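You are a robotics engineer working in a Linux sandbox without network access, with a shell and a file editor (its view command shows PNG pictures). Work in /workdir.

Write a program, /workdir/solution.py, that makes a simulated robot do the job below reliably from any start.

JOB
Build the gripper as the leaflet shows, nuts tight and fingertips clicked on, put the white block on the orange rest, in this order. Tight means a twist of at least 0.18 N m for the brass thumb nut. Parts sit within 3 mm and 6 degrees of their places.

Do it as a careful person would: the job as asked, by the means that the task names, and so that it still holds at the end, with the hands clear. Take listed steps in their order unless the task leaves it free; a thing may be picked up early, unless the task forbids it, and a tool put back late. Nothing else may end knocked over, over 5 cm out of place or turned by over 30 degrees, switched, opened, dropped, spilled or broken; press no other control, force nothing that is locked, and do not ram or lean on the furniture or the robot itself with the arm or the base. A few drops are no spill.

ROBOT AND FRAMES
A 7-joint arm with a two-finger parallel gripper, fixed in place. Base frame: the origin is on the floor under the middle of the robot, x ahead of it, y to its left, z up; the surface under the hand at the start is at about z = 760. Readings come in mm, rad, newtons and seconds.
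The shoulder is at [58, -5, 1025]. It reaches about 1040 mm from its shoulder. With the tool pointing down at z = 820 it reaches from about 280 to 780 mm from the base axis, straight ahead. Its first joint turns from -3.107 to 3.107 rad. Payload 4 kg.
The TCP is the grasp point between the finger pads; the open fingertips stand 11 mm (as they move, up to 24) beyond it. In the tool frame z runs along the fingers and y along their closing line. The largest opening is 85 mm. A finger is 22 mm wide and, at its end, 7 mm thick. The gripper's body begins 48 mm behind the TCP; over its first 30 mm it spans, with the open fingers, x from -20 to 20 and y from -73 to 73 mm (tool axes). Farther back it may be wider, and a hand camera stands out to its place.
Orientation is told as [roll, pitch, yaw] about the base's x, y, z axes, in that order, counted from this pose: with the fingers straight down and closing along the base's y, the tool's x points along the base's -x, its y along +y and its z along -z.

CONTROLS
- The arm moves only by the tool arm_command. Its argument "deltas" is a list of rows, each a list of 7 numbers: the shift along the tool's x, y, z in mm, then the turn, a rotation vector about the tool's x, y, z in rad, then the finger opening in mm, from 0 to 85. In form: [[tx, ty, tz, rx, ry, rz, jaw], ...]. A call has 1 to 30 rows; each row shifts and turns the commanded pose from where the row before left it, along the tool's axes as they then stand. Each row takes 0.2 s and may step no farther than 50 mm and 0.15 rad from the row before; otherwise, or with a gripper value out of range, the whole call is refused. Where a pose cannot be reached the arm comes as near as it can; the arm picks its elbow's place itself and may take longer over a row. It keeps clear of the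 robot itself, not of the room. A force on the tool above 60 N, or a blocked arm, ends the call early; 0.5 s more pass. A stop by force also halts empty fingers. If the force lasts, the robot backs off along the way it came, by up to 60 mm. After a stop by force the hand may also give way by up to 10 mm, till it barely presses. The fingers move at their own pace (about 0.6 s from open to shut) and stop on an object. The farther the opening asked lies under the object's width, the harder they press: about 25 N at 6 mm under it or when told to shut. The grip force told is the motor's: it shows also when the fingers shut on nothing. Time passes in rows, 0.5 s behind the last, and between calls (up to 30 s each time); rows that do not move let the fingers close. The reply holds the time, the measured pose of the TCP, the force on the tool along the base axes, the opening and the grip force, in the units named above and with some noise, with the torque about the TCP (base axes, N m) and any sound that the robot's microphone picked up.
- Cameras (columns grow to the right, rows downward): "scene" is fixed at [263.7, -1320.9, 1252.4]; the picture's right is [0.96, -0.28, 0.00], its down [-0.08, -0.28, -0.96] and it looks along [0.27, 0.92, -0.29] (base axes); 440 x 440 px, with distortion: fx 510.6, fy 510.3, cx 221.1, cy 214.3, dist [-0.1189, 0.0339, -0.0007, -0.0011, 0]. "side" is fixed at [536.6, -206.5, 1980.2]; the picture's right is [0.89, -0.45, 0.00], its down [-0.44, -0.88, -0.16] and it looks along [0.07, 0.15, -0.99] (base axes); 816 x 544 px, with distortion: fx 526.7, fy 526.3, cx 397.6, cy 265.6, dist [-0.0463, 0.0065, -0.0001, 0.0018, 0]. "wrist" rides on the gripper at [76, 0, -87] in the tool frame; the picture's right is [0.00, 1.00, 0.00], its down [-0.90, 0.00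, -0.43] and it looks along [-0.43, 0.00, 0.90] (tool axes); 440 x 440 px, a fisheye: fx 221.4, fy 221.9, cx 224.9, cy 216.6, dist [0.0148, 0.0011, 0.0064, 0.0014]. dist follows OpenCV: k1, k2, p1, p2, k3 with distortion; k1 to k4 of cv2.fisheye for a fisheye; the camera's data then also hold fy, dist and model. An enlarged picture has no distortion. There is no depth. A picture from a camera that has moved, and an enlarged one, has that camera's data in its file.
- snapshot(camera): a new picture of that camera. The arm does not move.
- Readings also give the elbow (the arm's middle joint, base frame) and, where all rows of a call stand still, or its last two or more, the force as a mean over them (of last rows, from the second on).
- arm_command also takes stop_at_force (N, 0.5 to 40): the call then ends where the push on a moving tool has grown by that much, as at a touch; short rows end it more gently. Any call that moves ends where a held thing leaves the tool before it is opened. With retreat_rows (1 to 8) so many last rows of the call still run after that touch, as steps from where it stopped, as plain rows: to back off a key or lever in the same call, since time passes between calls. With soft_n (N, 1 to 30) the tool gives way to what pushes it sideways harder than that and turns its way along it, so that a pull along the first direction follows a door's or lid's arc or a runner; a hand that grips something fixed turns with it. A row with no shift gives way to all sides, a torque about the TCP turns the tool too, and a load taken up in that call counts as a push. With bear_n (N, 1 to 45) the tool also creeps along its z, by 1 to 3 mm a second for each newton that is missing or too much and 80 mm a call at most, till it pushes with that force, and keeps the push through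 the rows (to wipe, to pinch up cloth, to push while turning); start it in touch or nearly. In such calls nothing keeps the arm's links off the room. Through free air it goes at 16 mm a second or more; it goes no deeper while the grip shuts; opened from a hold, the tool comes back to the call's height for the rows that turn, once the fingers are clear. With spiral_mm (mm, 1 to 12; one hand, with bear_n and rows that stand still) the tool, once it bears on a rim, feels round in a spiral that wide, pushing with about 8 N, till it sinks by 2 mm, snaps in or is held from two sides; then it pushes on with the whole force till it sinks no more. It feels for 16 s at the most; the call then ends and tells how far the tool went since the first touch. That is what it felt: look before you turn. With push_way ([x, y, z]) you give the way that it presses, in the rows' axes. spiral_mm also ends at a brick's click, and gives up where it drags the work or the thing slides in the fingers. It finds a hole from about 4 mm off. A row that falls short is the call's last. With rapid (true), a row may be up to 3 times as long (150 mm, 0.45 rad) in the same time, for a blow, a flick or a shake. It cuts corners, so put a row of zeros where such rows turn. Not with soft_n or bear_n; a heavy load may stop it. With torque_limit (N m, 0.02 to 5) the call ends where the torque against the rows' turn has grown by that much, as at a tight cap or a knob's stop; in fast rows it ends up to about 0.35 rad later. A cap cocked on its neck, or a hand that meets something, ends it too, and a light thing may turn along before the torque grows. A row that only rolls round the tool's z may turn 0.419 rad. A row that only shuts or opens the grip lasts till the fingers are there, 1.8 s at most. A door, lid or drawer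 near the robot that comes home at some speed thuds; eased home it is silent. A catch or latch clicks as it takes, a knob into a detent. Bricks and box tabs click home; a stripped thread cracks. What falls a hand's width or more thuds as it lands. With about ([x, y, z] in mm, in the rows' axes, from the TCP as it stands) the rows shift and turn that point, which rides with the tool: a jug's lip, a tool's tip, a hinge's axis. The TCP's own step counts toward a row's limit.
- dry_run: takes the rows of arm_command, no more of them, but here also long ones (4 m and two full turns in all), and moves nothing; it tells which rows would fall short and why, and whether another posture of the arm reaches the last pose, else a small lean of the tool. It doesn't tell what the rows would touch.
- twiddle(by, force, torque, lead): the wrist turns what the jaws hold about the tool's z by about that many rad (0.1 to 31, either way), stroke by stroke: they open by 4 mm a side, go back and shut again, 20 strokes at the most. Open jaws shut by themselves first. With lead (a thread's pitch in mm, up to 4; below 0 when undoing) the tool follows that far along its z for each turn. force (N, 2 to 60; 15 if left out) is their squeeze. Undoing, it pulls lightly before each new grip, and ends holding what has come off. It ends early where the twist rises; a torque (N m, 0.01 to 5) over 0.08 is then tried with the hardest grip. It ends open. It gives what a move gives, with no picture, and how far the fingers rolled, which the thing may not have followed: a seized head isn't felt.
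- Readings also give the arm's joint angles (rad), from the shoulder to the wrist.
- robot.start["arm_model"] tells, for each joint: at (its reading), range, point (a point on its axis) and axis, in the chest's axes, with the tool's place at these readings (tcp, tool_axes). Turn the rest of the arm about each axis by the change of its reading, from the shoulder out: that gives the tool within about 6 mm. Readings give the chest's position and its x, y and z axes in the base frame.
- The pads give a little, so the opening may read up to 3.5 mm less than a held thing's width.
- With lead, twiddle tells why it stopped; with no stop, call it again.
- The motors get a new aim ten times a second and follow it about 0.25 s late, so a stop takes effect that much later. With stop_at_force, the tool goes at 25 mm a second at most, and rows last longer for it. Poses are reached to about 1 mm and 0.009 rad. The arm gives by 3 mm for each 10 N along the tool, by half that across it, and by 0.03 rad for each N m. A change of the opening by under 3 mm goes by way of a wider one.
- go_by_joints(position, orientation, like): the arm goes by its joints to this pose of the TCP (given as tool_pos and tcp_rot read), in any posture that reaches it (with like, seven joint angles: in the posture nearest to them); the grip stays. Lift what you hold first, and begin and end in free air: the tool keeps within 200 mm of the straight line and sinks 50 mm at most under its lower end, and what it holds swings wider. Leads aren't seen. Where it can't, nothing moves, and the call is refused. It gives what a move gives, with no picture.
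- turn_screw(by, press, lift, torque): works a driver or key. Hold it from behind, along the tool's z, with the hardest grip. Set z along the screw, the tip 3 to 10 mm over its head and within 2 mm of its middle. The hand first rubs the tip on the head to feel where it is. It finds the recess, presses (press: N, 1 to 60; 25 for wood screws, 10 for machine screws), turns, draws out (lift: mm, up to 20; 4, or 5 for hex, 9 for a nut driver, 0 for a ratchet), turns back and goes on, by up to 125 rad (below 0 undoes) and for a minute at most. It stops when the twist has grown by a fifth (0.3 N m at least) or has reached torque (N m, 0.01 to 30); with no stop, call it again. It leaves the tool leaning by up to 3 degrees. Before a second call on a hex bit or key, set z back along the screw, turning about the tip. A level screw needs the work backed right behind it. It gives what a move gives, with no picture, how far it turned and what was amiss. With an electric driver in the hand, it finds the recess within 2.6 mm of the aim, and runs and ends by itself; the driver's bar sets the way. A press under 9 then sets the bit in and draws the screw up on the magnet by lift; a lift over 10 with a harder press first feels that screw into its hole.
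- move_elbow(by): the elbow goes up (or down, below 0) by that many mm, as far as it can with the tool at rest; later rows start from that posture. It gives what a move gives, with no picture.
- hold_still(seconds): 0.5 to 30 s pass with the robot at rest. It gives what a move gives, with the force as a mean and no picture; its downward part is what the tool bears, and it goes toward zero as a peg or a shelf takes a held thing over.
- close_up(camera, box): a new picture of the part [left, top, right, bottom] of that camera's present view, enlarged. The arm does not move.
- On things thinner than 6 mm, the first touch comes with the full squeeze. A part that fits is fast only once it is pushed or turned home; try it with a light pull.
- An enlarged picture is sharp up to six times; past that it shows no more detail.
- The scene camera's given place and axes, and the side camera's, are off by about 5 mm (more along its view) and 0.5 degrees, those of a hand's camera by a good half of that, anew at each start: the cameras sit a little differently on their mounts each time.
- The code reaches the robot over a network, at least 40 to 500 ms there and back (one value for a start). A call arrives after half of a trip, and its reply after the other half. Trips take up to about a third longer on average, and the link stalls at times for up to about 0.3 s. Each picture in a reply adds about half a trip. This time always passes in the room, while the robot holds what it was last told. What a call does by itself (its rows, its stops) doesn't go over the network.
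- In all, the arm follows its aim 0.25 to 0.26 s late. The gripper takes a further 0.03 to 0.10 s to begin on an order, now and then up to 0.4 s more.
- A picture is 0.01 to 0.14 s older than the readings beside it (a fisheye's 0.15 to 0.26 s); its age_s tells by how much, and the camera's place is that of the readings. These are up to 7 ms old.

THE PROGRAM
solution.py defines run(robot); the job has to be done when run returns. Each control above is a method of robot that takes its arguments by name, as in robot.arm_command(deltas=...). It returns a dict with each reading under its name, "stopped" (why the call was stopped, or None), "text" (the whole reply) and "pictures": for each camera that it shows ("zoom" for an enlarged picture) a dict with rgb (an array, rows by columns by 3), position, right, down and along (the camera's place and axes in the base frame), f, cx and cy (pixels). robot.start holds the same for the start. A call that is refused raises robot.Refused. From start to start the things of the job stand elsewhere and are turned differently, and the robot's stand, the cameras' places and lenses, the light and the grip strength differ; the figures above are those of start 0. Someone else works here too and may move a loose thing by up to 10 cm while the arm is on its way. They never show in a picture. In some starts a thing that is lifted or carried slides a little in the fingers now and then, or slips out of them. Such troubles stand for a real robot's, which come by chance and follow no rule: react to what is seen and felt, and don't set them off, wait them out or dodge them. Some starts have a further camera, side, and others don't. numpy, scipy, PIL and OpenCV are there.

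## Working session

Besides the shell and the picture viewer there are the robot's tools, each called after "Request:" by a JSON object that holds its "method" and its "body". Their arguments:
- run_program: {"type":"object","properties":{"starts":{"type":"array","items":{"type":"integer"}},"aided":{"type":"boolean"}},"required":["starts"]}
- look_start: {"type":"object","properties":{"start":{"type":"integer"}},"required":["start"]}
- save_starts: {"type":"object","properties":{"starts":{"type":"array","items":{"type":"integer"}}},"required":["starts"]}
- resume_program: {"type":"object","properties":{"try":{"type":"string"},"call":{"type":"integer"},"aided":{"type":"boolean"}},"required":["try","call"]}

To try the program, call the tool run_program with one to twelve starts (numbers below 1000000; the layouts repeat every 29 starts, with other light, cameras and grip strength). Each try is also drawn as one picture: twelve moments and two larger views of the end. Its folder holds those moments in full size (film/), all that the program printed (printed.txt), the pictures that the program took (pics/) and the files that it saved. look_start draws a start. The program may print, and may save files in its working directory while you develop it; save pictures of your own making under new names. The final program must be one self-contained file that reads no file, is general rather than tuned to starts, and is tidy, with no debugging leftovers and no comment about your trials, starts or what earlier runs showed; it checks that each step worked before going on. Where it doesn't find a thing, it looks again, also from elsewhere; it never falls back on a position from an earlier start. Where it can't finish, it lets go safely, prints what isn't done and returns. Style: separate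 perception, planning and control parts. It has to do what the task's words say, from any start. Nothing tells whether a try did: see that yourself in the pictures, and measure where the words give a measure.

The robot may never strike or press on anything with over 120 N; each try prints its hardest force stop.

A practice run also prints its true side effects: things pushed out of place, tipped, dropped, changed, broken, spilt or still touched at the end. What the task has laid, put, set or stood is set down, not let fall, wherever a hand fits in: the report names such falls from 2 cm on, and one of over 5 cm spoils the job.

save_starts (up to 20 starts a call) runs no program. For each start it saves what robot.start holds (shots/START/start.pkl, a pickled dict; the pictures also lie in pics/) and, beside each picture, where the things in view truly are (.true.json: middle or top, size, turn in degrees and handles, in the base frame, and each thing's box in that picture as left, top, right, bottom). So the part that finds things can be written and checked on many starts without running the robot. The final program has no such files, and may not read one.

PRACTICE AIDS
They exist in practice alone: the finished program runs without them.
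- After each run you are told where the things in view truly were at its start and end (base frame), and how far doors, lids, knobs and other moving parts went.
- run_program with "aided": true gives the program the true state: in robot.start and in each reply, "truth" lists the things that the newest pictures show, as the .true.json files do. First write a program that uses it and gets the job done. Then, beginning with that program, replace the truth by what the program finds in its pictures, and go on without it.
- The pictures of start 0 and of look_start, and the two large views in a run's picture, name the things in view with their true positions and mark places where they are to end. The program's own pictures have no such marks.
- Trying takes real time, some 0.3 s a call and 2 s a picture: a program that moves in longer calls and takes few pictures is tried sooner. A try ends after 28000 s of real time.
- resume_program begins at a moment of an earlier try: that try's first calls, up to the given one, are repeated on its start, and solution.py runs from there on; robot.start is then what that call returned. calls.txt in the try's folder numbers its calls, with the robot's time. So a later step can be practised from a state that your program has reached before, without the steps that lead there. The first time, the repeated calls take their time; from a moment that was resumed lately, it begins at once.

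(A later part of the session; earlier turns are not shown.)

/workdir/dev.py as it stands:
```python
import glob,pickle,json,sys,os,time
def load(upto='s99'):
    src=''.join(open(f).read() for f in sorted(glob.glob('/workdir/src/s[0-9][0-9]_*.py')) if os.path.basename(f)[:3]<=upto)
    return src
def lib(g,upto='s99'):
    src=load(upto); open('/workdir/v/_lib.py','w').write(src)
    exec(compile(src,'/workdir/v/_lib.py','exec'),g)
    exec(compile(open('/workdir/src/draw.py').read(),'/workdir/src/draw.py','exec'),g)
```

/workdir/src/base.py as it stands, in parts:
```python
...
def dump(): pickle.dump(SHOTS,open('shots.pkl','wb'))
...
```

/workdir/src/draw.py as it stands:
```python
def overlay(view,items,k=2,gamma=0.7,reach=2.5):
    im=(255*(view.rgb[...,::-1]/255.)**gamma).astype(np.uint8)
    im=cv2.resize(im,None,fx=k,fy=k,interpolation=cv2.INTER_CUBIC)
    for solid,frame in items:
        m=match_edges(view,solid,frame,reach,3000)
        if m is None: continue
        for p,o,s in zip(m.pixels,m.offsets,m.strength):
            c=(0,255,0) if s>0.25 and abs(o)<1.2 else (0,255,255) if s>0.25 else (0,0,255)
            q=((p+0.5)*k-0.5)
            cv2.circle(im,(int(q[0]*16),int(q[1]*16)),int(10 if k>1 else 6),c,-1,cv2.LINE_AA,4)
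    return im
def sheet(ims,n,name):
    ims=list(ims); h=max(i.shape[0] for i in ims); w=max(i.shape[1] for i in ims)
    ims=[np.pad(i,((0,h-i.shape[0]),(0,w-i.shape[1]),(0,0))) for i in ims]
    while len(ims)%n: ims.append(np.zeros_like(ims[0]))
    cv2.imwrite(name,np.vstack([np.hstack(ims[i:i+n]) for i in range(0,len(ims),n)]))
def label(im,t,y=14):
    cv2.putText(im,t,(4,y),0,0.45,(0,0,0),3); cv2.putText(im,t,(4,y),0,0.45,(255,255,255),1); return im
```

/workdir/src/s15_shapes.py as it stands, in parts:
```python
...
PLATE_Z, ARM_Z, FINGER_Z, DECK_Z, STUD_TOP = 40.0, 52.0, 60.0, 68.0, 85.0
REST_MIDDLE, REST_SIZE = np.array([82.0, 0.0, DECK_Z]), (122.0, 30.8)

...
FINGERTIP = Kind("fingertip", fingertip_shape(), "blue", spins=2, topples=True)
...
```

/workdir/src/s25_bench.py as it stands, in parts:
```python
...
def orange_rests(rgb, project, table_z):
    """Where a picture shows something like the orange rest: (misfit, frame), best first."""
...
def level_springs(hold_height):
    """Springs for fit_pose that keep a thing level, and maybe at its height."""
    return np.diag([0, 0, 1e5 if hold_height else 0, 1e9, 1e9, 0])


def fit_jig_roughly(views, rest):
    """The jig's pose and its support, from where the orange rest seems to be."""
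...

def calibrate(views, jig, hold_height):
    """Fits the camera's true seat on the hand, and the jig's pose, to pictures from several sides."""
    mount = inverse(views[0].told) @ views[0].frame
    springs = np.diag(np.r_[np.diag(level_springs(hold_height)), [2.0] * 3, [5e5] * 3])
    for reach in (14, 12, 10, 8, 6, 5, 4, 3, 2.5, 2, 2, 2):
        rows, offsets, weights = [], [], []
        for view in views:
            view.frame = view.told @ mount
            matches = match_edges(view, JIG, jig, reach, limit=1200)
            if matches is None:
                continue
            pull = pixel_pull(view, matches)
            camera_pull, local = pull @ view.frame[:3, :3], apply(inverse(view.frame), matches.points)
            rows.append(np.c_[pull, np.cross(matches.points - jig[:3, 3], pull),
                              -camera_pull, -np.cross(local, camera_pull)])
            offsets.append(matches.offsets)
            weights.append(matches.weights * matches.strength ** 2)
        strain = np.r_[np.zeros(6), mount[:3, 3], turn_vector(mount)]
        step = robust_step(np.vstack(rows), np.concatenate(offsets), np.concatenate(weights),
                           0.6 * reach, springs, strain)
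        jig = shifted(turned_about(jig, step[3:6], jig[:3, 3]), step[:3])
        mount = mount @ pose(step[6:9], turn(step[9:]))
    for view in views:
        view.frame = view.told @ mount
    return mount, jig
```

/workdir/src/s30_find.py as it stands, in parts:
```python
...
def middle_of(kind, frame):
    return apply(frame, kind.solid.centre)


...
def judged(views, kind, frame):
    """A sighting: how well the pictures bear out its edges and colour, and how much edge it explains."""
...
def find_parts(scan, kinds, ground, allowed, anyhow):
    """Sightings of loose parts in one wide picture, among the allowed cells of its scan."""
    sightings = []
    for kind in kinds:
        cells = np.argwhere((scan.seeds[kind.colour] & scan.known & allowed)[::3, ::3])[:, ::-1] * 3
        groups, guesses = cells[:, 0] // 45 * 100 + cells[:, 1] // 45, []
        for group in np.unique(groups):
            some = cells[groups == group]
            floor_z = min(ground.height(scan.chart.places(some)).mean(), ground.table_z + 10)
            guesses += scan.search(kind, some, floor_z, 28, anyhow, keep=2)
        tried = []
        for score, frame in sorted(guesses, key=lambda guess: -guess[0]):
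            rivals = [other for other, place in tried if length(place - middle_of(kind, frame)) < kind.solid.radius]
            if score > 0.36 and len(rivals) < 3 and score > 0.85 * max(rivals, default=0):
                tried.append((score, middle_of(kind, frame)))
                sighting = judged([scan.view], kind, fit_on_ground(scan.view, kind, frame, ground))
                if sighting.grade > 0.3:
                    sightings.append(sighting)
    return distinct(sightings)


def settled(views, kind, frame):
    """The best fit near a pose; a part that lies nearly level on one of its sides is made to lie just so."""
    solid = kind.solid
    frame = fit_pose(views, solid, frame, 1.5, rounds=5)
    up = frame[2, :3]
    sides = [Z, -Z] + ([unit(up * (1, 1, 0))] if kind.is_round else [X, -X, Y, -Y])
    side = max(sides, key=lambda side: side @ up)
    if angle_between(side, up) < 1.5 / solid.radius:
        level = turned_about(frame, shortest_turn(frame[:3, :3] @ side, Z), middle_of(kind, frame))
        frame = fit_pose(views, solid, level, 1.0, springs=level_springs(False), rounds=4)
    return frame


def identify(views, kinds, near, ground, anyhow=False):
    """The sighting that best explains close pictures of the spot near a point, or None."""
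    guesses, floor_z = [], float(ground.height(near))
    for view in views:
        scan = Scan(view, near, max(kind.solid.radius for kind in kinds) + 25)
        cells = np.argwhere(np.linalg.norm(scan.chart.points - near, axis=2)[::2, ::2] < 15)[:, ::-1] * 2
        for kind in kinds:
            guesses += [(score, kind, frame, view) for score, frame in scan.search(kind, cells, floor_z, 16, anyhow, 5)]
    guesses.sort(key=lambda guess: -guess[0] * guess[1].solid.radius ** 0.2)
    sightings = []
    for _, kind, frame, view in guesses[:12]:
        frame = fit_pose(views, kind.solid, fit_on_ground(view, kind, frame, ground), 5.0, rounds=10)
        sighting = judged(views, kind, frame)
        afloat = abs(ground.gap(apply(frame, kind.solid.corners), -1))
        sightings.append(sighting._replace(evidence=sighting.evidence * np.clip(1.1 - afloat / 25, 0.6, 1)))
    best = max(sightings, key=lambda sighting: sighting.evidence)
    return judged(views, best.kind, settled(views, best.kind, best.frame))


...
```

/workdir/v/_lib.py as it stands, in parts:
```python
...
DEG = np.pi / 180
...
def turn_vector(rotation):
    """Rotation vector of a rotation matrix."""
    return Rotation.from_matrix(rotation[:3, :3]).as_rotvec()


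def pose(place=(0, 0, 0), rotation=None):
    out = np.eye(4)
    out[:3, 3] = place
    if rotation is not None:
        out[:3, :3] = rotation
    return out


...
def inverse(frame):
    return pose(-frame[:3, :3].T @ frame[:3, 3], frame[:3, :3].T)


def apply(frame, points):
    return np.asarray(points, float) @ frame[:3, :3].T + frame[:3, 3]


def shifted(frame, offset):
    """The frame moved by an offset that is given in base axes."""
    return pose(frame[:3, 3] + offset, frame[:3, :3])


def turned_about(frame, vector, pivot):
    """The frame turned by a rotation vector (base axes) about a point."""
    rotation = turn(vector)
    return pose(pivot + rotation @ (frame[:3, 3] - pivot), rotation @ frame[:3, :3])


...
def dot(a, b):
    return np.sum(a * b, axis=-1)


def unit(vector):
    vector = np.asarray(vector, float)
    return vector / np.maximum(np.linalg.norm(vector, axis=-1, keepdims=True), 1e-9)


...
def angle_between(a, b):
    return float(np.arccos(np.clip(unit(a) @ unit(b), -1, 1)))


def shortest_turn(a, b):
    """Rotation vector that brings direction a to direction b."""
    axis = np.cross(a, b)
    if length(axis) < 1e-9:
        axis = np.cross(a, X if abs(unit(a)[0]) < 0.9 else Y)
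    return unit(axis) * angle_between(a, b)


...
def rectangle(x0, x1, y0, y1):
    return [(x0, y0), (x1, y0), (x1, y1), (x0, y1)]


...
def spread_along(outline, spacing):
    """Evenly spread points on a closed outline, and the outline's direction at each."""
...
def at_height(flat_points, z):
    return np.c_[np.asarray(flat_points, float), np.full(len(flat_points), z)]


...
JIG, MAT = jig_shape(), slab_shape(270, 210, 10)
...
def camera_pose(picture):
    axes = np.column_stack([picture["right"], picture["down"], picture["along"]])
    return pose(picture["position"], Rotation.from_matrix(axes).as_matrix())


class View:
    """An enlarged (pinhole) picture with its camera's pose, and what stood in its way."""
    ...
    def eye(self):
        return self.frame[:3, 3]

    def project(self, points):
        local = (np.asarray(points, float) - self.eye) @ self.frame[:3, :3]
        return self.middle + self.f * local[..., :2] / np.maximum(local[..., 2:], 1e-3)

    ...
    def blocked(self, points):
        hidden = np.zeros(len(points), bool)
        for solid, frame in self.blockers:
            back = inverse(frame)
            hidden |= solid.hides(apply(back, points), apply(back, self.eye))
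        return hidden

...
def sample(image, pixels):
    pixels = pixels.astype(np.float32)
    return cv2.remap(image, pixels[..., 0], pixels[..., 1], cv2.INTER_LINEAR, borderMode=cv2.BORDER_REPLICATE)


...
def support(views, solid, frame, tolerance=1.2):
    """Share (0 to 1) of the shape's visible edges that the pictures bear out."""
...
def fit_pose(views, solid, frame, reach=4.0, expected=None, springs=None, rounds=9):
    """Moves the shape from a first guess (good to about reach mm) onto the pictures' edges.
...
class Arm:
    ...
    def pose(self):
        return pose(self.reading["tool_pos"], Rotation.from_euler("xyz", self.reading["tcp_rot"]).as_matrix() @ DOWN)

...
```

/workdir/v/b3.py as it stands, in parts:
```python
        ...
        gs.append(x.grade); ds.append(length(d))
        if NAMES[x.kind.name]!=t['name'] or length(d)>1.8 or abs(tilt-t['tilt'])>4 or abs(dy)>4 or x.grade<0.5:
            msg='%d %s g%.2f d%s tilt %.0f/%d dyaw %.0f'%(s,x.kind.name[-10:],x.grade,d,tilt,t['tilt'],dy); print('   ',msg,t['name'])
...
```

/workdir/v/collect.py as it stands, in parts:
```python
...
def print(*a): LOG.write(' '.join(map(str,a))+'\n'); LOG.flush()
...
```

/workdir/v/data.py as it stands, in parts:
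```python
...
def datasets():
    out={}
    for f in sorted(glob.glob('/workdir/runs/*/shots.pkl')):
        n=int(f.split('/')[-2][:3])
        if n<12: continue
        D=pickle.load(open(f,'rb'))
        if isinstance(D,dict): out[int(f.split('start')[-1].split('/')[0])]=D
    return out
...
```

```bash
cd /workdir; grep -v swing runs/014_start0/log.txt | head -8 | cut -c1-250; cat > v/b4.py <<'EOF'
import dev; from dev import *; dev.lib(globals())
sys.path.insert(0,'v'); from data import *
np.set_printoptions(precision=2,suppress=True,linewidth=200)
DS=datasets()
for s,D in sorted(DS.items()):
    t=[t for z in D['shots'][:3] for t in z['truth'] if 'jig' in t['name']][0]
    vs=[View(z,D['mount']) for z in D['shots'] if z['tag']=='cal']
    print(s,D['jig'][:3,3]-t['centre'],D['mount'][:3,3],turn_vector(D['mount'])/DEG,np.array([support([v],JIG,D['jig']) for v in vs]))
EOF
./py v/b4.py
```

```text
rough 0.7089890257338829 [505.12  36.89 760.73] -89.44653137457534
cal [502.08  38.46 759.38] -89.16398299333426 [-1.38  0.29  0.14] [-0.07  0.04 -0.11] [np.float64(0.23), np.float64(0.25), np.float64(0.65), np.float64(0.1), np.float64(0.1)]
touch 760.1 [ 0.2 -1.1  0.2] 0.1
cal [502.09  38.43 760.1 ] -89.16015419671184 [-1.39  0.58 -0.46] [-0.07  0.04 -0.11] [np.float64(0.23), np.float64(0.25), np.float64(0.65), np.float64(0.1), np.float64(0.1)]
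[('gripper jig', [498.0, 33.0, 802.0], -89.0)] 51.0
clock 88.1
[ 76.5   -0.19 -85.6 ] [-0.05  0.27 -0.2 ] [0.  0.  0.2] [-0.19  0.14 -0.06  1.76  0.01  1.23 -0.01]
[ 76.19   0.78 -85.47] [ 0.61 -0.32 -0.27] [0.06 0.17 0.15] [-0.25  0.54 -0.03  1.58  0.02  1.02  2.04]
0 [  4.09   5.43 -41.9 ] [-1.39  0.58 -0.46] [-0.07  0.04 -0.11] [0.23 0.25 0.65 0.1  0.1 ]
1 [ -0.56  -0.45 -41.8 ] [-1.99  1.57 -4.08] [ 0.07 -0.    0.04] [0.7  0.67 0.69 0.73 0.64]
2 [  0.38  -0.9  -41.7 ] [-2.95 -0.09  0.43] [-0.06 -0.16  0.13] [0.6  0.6  0.62 0.68 0.57]
3 [  0.06  -0.75 -41.8 ] [ 0.67 -0.32 -4.09] [ 0.09 -0.17  0.44] [0.7  0.63 0.66 0.7  0.6 ]
4 [  0.2   -0.37 -41.7 ] [ 1.52  2.13 -1.56] [0.01 0.21 0.03] [0.71 0.68 0.7  0.73 0.63]
5 [ -0.52   0.6  -41.9 ] [ 2.26  1.24 -0.16] [-0.14  0.11  0.19] [0.57 0.63 0.63 0.69 0.55]
6 [  0.08   0.93 -41.9 ] [-0.53  1.53 -4.66] [-0.03  0.07  0.08] [0.66 0.62 0.63 0.69 0.61]
7 [  0.43  -0.05 -42.1 ] [-3.17  3.4  -1.82] [-0.24 -0.04  0.  ] [0.71 0.64 0.65 0.74 0.59]
8 [  0.4   -0.15 -42.  ] [-1.91 -0.01 -2.12] [ 0.02 -0.13  0.14] [0.57 0.59 0.62 0.66 0.58]
9 [  0.48   0.42 -41.7 ] [-1.13  0.63 -3.04] [ 0.16 -0.04 -0.11] [0.73 0.68 0.68 0.73 0.64]
10 [  0.52  -0.14 -41.8 ] [-1.2  -1.15 -1.74] [-0.1  -0.16  0.06] [0.67 0.63 0.66 0.7  0.62]
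11 [ -0.37  -0.34 -41.9 ] [ 0.41 -2.32 -2.79] [-0.06 -0.13 -0.02] [0.69 0.67 0.68 0.7  0.59]
12 [ -0.5   -0.13 -42.1 ] [-0.56  3.69 -0.8 ] [-0.17  0.02  0.12] [0.69 0.63 0.69 0.73 0.62]
15 [ -0.34   0.46 -42.  ] [-1.29 -1.46 -3.41] [ 0.15 -0.3   0.3 ] [0.71 0.65 0.67 0.72 0.67]
16 [  0.05   0.23 -42.  ] [ 0.85 -1.3  -1.03] [-0.1   0.04 -0.07] [0.67 0.63 0.67 0.68 0.6 ]
17 [ -0.18   1.08 -42.  ] [-0.51  1.11 -3.48] [ 0.01 -0.14  0.28] [0.71 0.66 0.72 0.75 0.65]
19 [ -0.09  -0.92 -41.9 ] [ 2.35  1.35 -2.43] [ 0.01 -0.11  0.06] [0.64 0.62 0.64 0.71 0.6 ]
20 [ -0.56   0.07 -41.8 ] [ 0.21  1.37 -4.56] [0.09 0.16 0.17] [0.7  0.68 0.7  0.74 0.66]
22 [ -0.48   0.04 -42.  ] [-3.35  0.27  0.75] [-0.09 -0.13  0.01] [0.63 0.6  0.65 0.7  0.61]
24 [  0.71  -0.62 -41.8 ] [-1.37  2.36 -1.45] [-0.17 -0.17 -0.09] [0.62 0.6  0.61 0.69 0.61]
```

View /workdir/v/a.png

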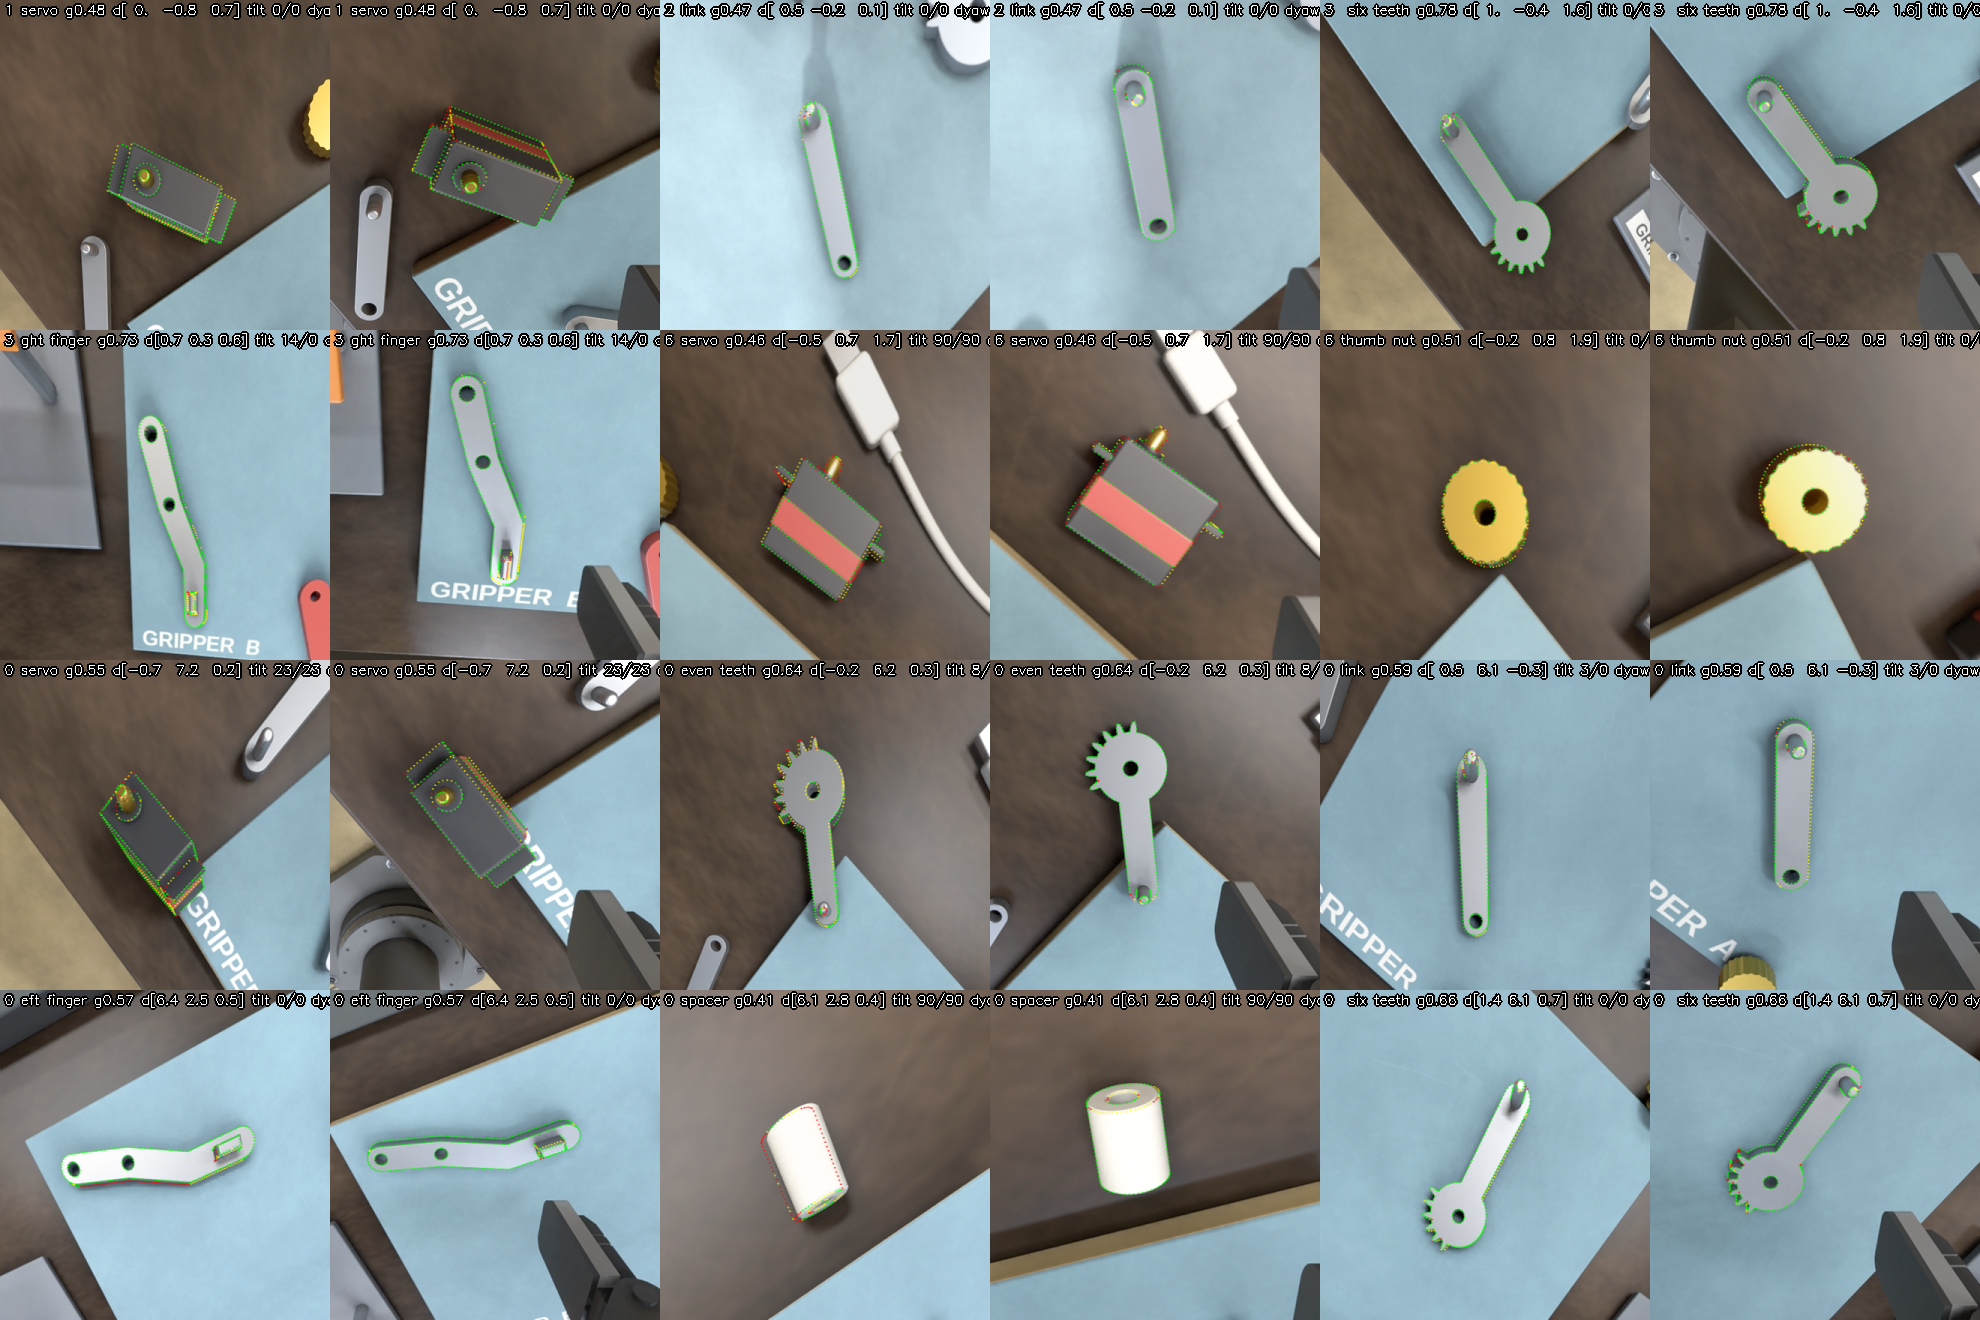

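```bash
cd /workdir; python - <<'EOF'
p='src/s25_bench.py'; s=open(p).read()
s=s.replace('''def calibrate(views, jig, hold_height):
    """Fits the camera's true seat on the hand, and the jig's pose, to pictures from several sides."""
    mount = inverse(views[0].told) @ views[0].frame
''','''def guess_mount(views, jig):
    """A first guess of the camera's true seat on the hand, and of the jig's pose, from where each picture has it."""
    rows, shifts = [0.05 * np.eye(6)[3:]], [np.zeros(3)]
    for view in views:
        view.frame = view.told
        fits = [fit_pose([view], JIG, shifted(jig, offset), 9, springs=np.diag([0, 0, 0, 1e9, 1e9, 1e7]), rounds=12)
                for offset in (0 * X, 7 * X, -7 * X, 7 * Y, -7 * Y)]
        best = max(fits, key=partial(support, [view], JIG))
        trust = support([view], JIG, best) ** 2
        rows.append(trust * np.c_[np.eye(3), -view.told[:3, :3]])
        shifts.append(trust * (best[:3, 3] - jig[:3, 3]))
    step = np.linalg.lstsq(np.vstack(rows), np.concatenate(shifts), rcond=None)[0]
    return pose(step[3:]), shifted(jig, step[:3])


def calibrate(views, mount, jig, hold_height):
    """Fits the camera's true seat on the hand, and the jig's pose, to pictures from several sides."""
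''')
open(p,'w').write(s)
p='src/s30_find.py'; s=open(p).read()
a=s.index("def settled"); b=s.index("def identify")
s=s[:a]+'''def settled(views, kind, frame, ground):
    """The best sighting near a pose. A part that may well lie flat on one of its sides is taken to."""
    solid = kind.solid
    free = judged(views, kind, fit_pose(views, solid, frame, 1.5, rounds=5))
    up = free.frame[2, :3]
    sides = [Z, -Z] + ([unit(up * (1, 1, 0))] if kind.is_round else [X, -X, Y, -Y])
    side = max(sides, key=lambda side: side @ up)
    if angle_between(side, up) > 25 * DEG:
        return free
    level = turned_about(free.frame, shortest_turn(free.frame[:3, :3] @ side, Z), middle_of(kind, free.frame))
    level = fit_pose(views, solid, level, 2.5, springs=level_springs(False), rounds=7)
    gap = ground.gap(apply(level, solid.corners), -1)
    if abs(gap) < 2.5:
        level = fit_pose(views, solid, shifted(level, -Z * gap), 1.0, springs=level_springs(True), rounds=4)
    level = judged(views, kind, level)
    return level if level.grade > free.grade - (0.07 if abs(gap) < 2.5 else 0.0) else free


def groove_depth(views, frame):
    """How much darker than its surroundings the line is where a fingertip has its groove."""
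    places, directions = spread_along(rectangle(-15, 15, -10.85, 10.85), 0.5)
    outward = np.cross(at_height(directions, 0), Z) @ frame[:3, :3].T
    profiles = []
    for view in views:
        lines = np.array([apply(frame, at_height(places, GROOVE_Z + offset)) for offset in np.arange(-2, 2.1, 0.25)])
        facing = (dot(outward, unit(view.eye - lines[8])) > 0.3) & ~view.blocked(lines[8])
        if facing.any():
            profiles.append(np.log(sample(view.rgb, view.project(lines[:, facing])).mean(2) + 10))
    if not profiles:
        return 0.0
    profile = np.hstack(profiles).mean(1)
    return float(np.max(np.minimum(profile[:-8], profile[8:]) - profile[4:-4]))


def right_way_up(views, frame):
    """A fingertip's outline is the same upside down; its groove lies nearer to its top."""
    flipped = turned_about(frame, frame[:3, 0] * np.pi, middle_of(FINGERTIP, frame))
    depths = [groove_depth(views, option) + 0.015 * option[2, 2] for option in (frame, flipped)]
    return (frame, flipped)[int(np.argmax(depths))]


'''+s[b:]
s=s.replace('''    return judged(views, best.kind, settled(views, best.kind, best.frame))
''','''    best = settled(views, best.kind, best.frame, ground)
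    return best._replace(frame=right_way_up(views, best.frame)) if best.kind is FINGERTIP else best
''').replace("the spot near a point, or None.","the spot near a point.")
open(p,'w').write(s)
p='src/s15_shapes.py'; s=open(p).read()
s=s.replace("REST_MIDDLE, REST_SIZE =","GROOVE_Z = 11.1\nREST_MIDDLE, REST_SIZE =",1)
open(p,'w').write(s)
EOF
cat > v/b4.py <<'EOF'
import dev; from dev import *; dev.lib(globals())
sys.path.insert(0,'v'); from data import *
np.set_printoptions(precision=2,suppress=True,linewidth=200)
DS=datasets(); rng=np.random.default_rng(1)
for s in (0,2,7,12,20):
    D=DS[s]
    for extra in (np.zeros(3),)+tuple(rng.normal(0,3,(2,3))):
        zs=[dict(z,position=np.array(z['position'])+camera_pose(z)[:3,:3]@extra) for z in D['shots']]
        t=[t for z in zs[:3] for t in z['truth'] if 'jig' in t['name']][0]
        v=View(zs[0]); sc,jig=fit_jig_roughly([v],orange_rests(v.rgb,v.project,760)[0][1])
        vs=[View(z) for z in zs if z['tag']=='cal']
        m,j=guess_mount(vs,jig); m2,j2=calibrate(vs,m,j,False); j2[2,3]=760.1; m2,j2=calibrate(vs,m2,j2,True)
        print(s,j2[:3,3]-t['centre'],m[:3,3]+extra,m2[:3,3]+extra,'true off',m2[:3,3].round(),min(support([v],JIG,j2) for v in vs).round(2))
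        if s==0 and not extra.any():
            f='/workdir/runs/014_start0/shots.pkl'; D['mount'],D['jig']=m2,j2; pickle.dump(D,open(f,'wb'))
EOF
./py v/b4.py
python - <<'EOF'
s=open('/workdir/v/b3.py').read()
s=s.replace("        gs.append(","        if x.kind is FINGERTIP: print('        groove %.3f %.3f tilt %.0f'%(groove_depth(views,x.frame),groove_depth(views,turned_about(x.frame,x.frame[:3,0]*np.pi,c)),tilt),end='')\n        gs.append(").replace("x.grade<0.5","x.grade<0.45")
open('/workdir/v/b3.py','w').write(s)
EOF
export OMP_NUM_THREADS=1; (./py v/b3.py a 17 1 2 3 6 8 0 4 5 9 > /tmp/o1 2>&1 &  ./py v/b3.py b 7 11 10 12 15 24 16 19 20 22 > /tmp/o2 2>&1; wait); cat /tmp/o1 /tmp/o2 | tr -s ' ' | cut -c1-200
```

```text
0 [ -0.28  -0.15 -41.9 ] [3.24 4.87 2.27] [2.2  4.14 1.48] true off [2. 4. 1.] 0.61
0 [ -0.28  -0.16 -41.9 ] [3.24 4.94 2.13] [2.3  4.28 1.53] true off [1. 2. 1.] 0.59
0 [ -0.29  -0.16 -41.9 ] [3.23 4.85 2.32] [1.97 4.27 1.52] true off [6. 2. 0.] 0.6
2 [  0.38  -0.9  -41.9 ] [-3.2   0.3   0.16] [-2.95 -0.17  0.61] true off [-3. -0.  1.] 0.57
2 [  0.39  -0.88 -41.9 ] [-3.21  0.2   0.38] [-3.   -0.08  0.64] true off [-1. -2. -0.] 0.57
2 [  0.38  -0.9  -41.9 ] [-3.2  -0.32  1.47] [-2.89 -0.14  0.64] true off [-4. -0. -1.] 0.57
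7 [  0.43  -0.05 -41.9 ] [-3.26  2.82  1.36] [-3.17  3.48 -2.01] true off [-3.  3. -2.] 0.58
7 [  0.43  -0.04 -41.9 ] [-3.27  3.29  0.37] [-3.32  3.47 -2.01] true off [-1.  4. -1.] 0.58
7 [  0.44  -0.06 -41.9 ] [-3.26  3.18  0.61] [-3.06  3.48 -2.02] true off [-5.  3. -1.] 0.59
12 [ -0.5   -0.13 -41.9 ] [-0.33  3.22  1.55] [-0.56  3.78 -0.97] true off [-1.  4. -1.] 0.62
12 [ -0.52  -0.13 -41.9 ] [-0.34  3.06  1.86] [-0.74  3.7  -1.02] true off [ 2.  4. -1.] 0.61
12 [ -0.54  -0.12 -41.9 ] [-0.33  2.77  2.51] [-0.76  3.98 -0.89] true off [ 0.  0. -4.] 0.61
20 [ -0.55   0.08 -41.9 ] [ 0.96 -0.88 -0.42] [ 0.27  1.32 -4.47] true off [ 0.  1. -4.] 0.66
20 [ -0.58   0.09 -41.9 ] [ 0.98 -1.7   1.37] [-0.36  1.1  -4.5 ] true off [ 8.  7. -4.] 0.64
20 [ -0.57   0.07 -41.9 ] [ 0.96 -1.01 -0.13] [ 0.09  1.5  -4.39] true off [ 1.  1. -5.] 0.62
 groove 0.391 0.001 tilt 90 groove 0.263 -0.005 tilt 017 14 grade 0.57 0.76 d 0.8 time 26
 groove 0.193 -0.008 tilt 1 groove 0.172 -0.010 tilt 01 14 grade 0.47 0.77 d 1.1 time 17
 groove 0.097 -0.009 tilt 0 groove 0.032 -0.008 tilt 02 14 grade 0.49 0.71 d 0.9 time 16
 groove 0.262 -0.011 tilt 1 groove 0.143 -0.002 tilt 03 13 grade 0.56 0.71 d 1.0 time 17
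 6 servo g0.42 d[-0.6 0.4 -0.1] tilt 90/90 dyaw -0 gripper servo
 groove 0.066 -0.003 tilt 0 groove 0.000 0.000 tilt 06 14 grade 0.42 0.74 d 1.0 time 17
 groove 0.000 0.000 tilt 0 groove 0.091 -0.012 tilt 08 14 grade 0.54 0.70 d 0.6 time 15
 groove 0.129 -0.007 tilt 0 groove 0.201 -0.009 tilt 00 14 grade 0.55 0.67 d 0.7 time 14
 groove 0.326 0.001 tilt 90 4 thumb nut g0.63 d[ 0.7 -0.4 2. ] tilt 1/0 dyaw 0 brass thumb nut
 groove 0.176 -0.004 tilt 0 4 thumb nut g0.70 d[ 0.9 -0. 1.8] tilt 1/0 dyaw 0 brass thumb nut
4 14 grade 0.56 0.70 d 1.0 time 13
 groove 0.000 0.000 tilt 0 groove 0.000 0.000 tilt 05 14 grade 0.53 0.71 d 1.1 time 17
 groove 0.134 -0.002 tilt 28 9 fingertip g0.60 d[-0.7 1.2 1.5] tilt 28/28 dyaw -0 fingertip
 groove 0.073 -0.007 tilt 09 13 grade 0.60 0.70 d 1.0 time 13
 groove 0.122 -0.017 tilt 1 groove 0.139 -0.013 tilt 37 14 grade 0.58 0.74 d 0.6 time 22
 groove 0.168 -0.008 tilt 0 groove 0.132 0.083 tilt 180 11 fingertip g0.57 d[-0.5 -0.5 -0.8] tilt 180/0 dyaw 1 fingertip
11 14 grade 0.55 0.73 d 0.8 time 16
 groove 0.098 -0.007 tilt 0 groove 0.105 -0.029 tilt 010 14 grade 0.56 0.68 d 0.8 time 17
 groove 0.137 -0.014 tilt 0 groove 0.000 0.000 tilt 012 14 grade 0.59 0.77 d 0.8 time 17
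 groove 0.441 0.001 tilt 36 groove 0.139 -0.016 tilt 015 14 grade 0.60 0.75 d 0.8 time 16
 groove 0.055 -0.011 tilt 0 groove 0.076 -0.002 tilt 024 14 grade 0.52 0.71 d 0.9 time 17
 groove 0.292 0.001 tilt 90 groove 0.000 0.000 tilt 016 14 grade 0.57 0.74 d 0.6 time 13
 groove 0.031 -0.014 tilt 0 groove 0.074 -0.010 tilt 019 14 grade 0.53 0.69 d 1.0 time 13
 20 link g0.55 d[-0.3 -0.1 3.3] tilt 89/90 dyaw 0 finger link
 groove 0.388 -0.032 tilt 0 groove 0.000 0.000 tilt 020 14 grade 0.54 0.72 d 0.8 time 16
 groove 0.369 0.000 tilt 22 groove 0.000 0.000 tilt 022 14 grade 0.53 0.67 d 0.8 time 16
```

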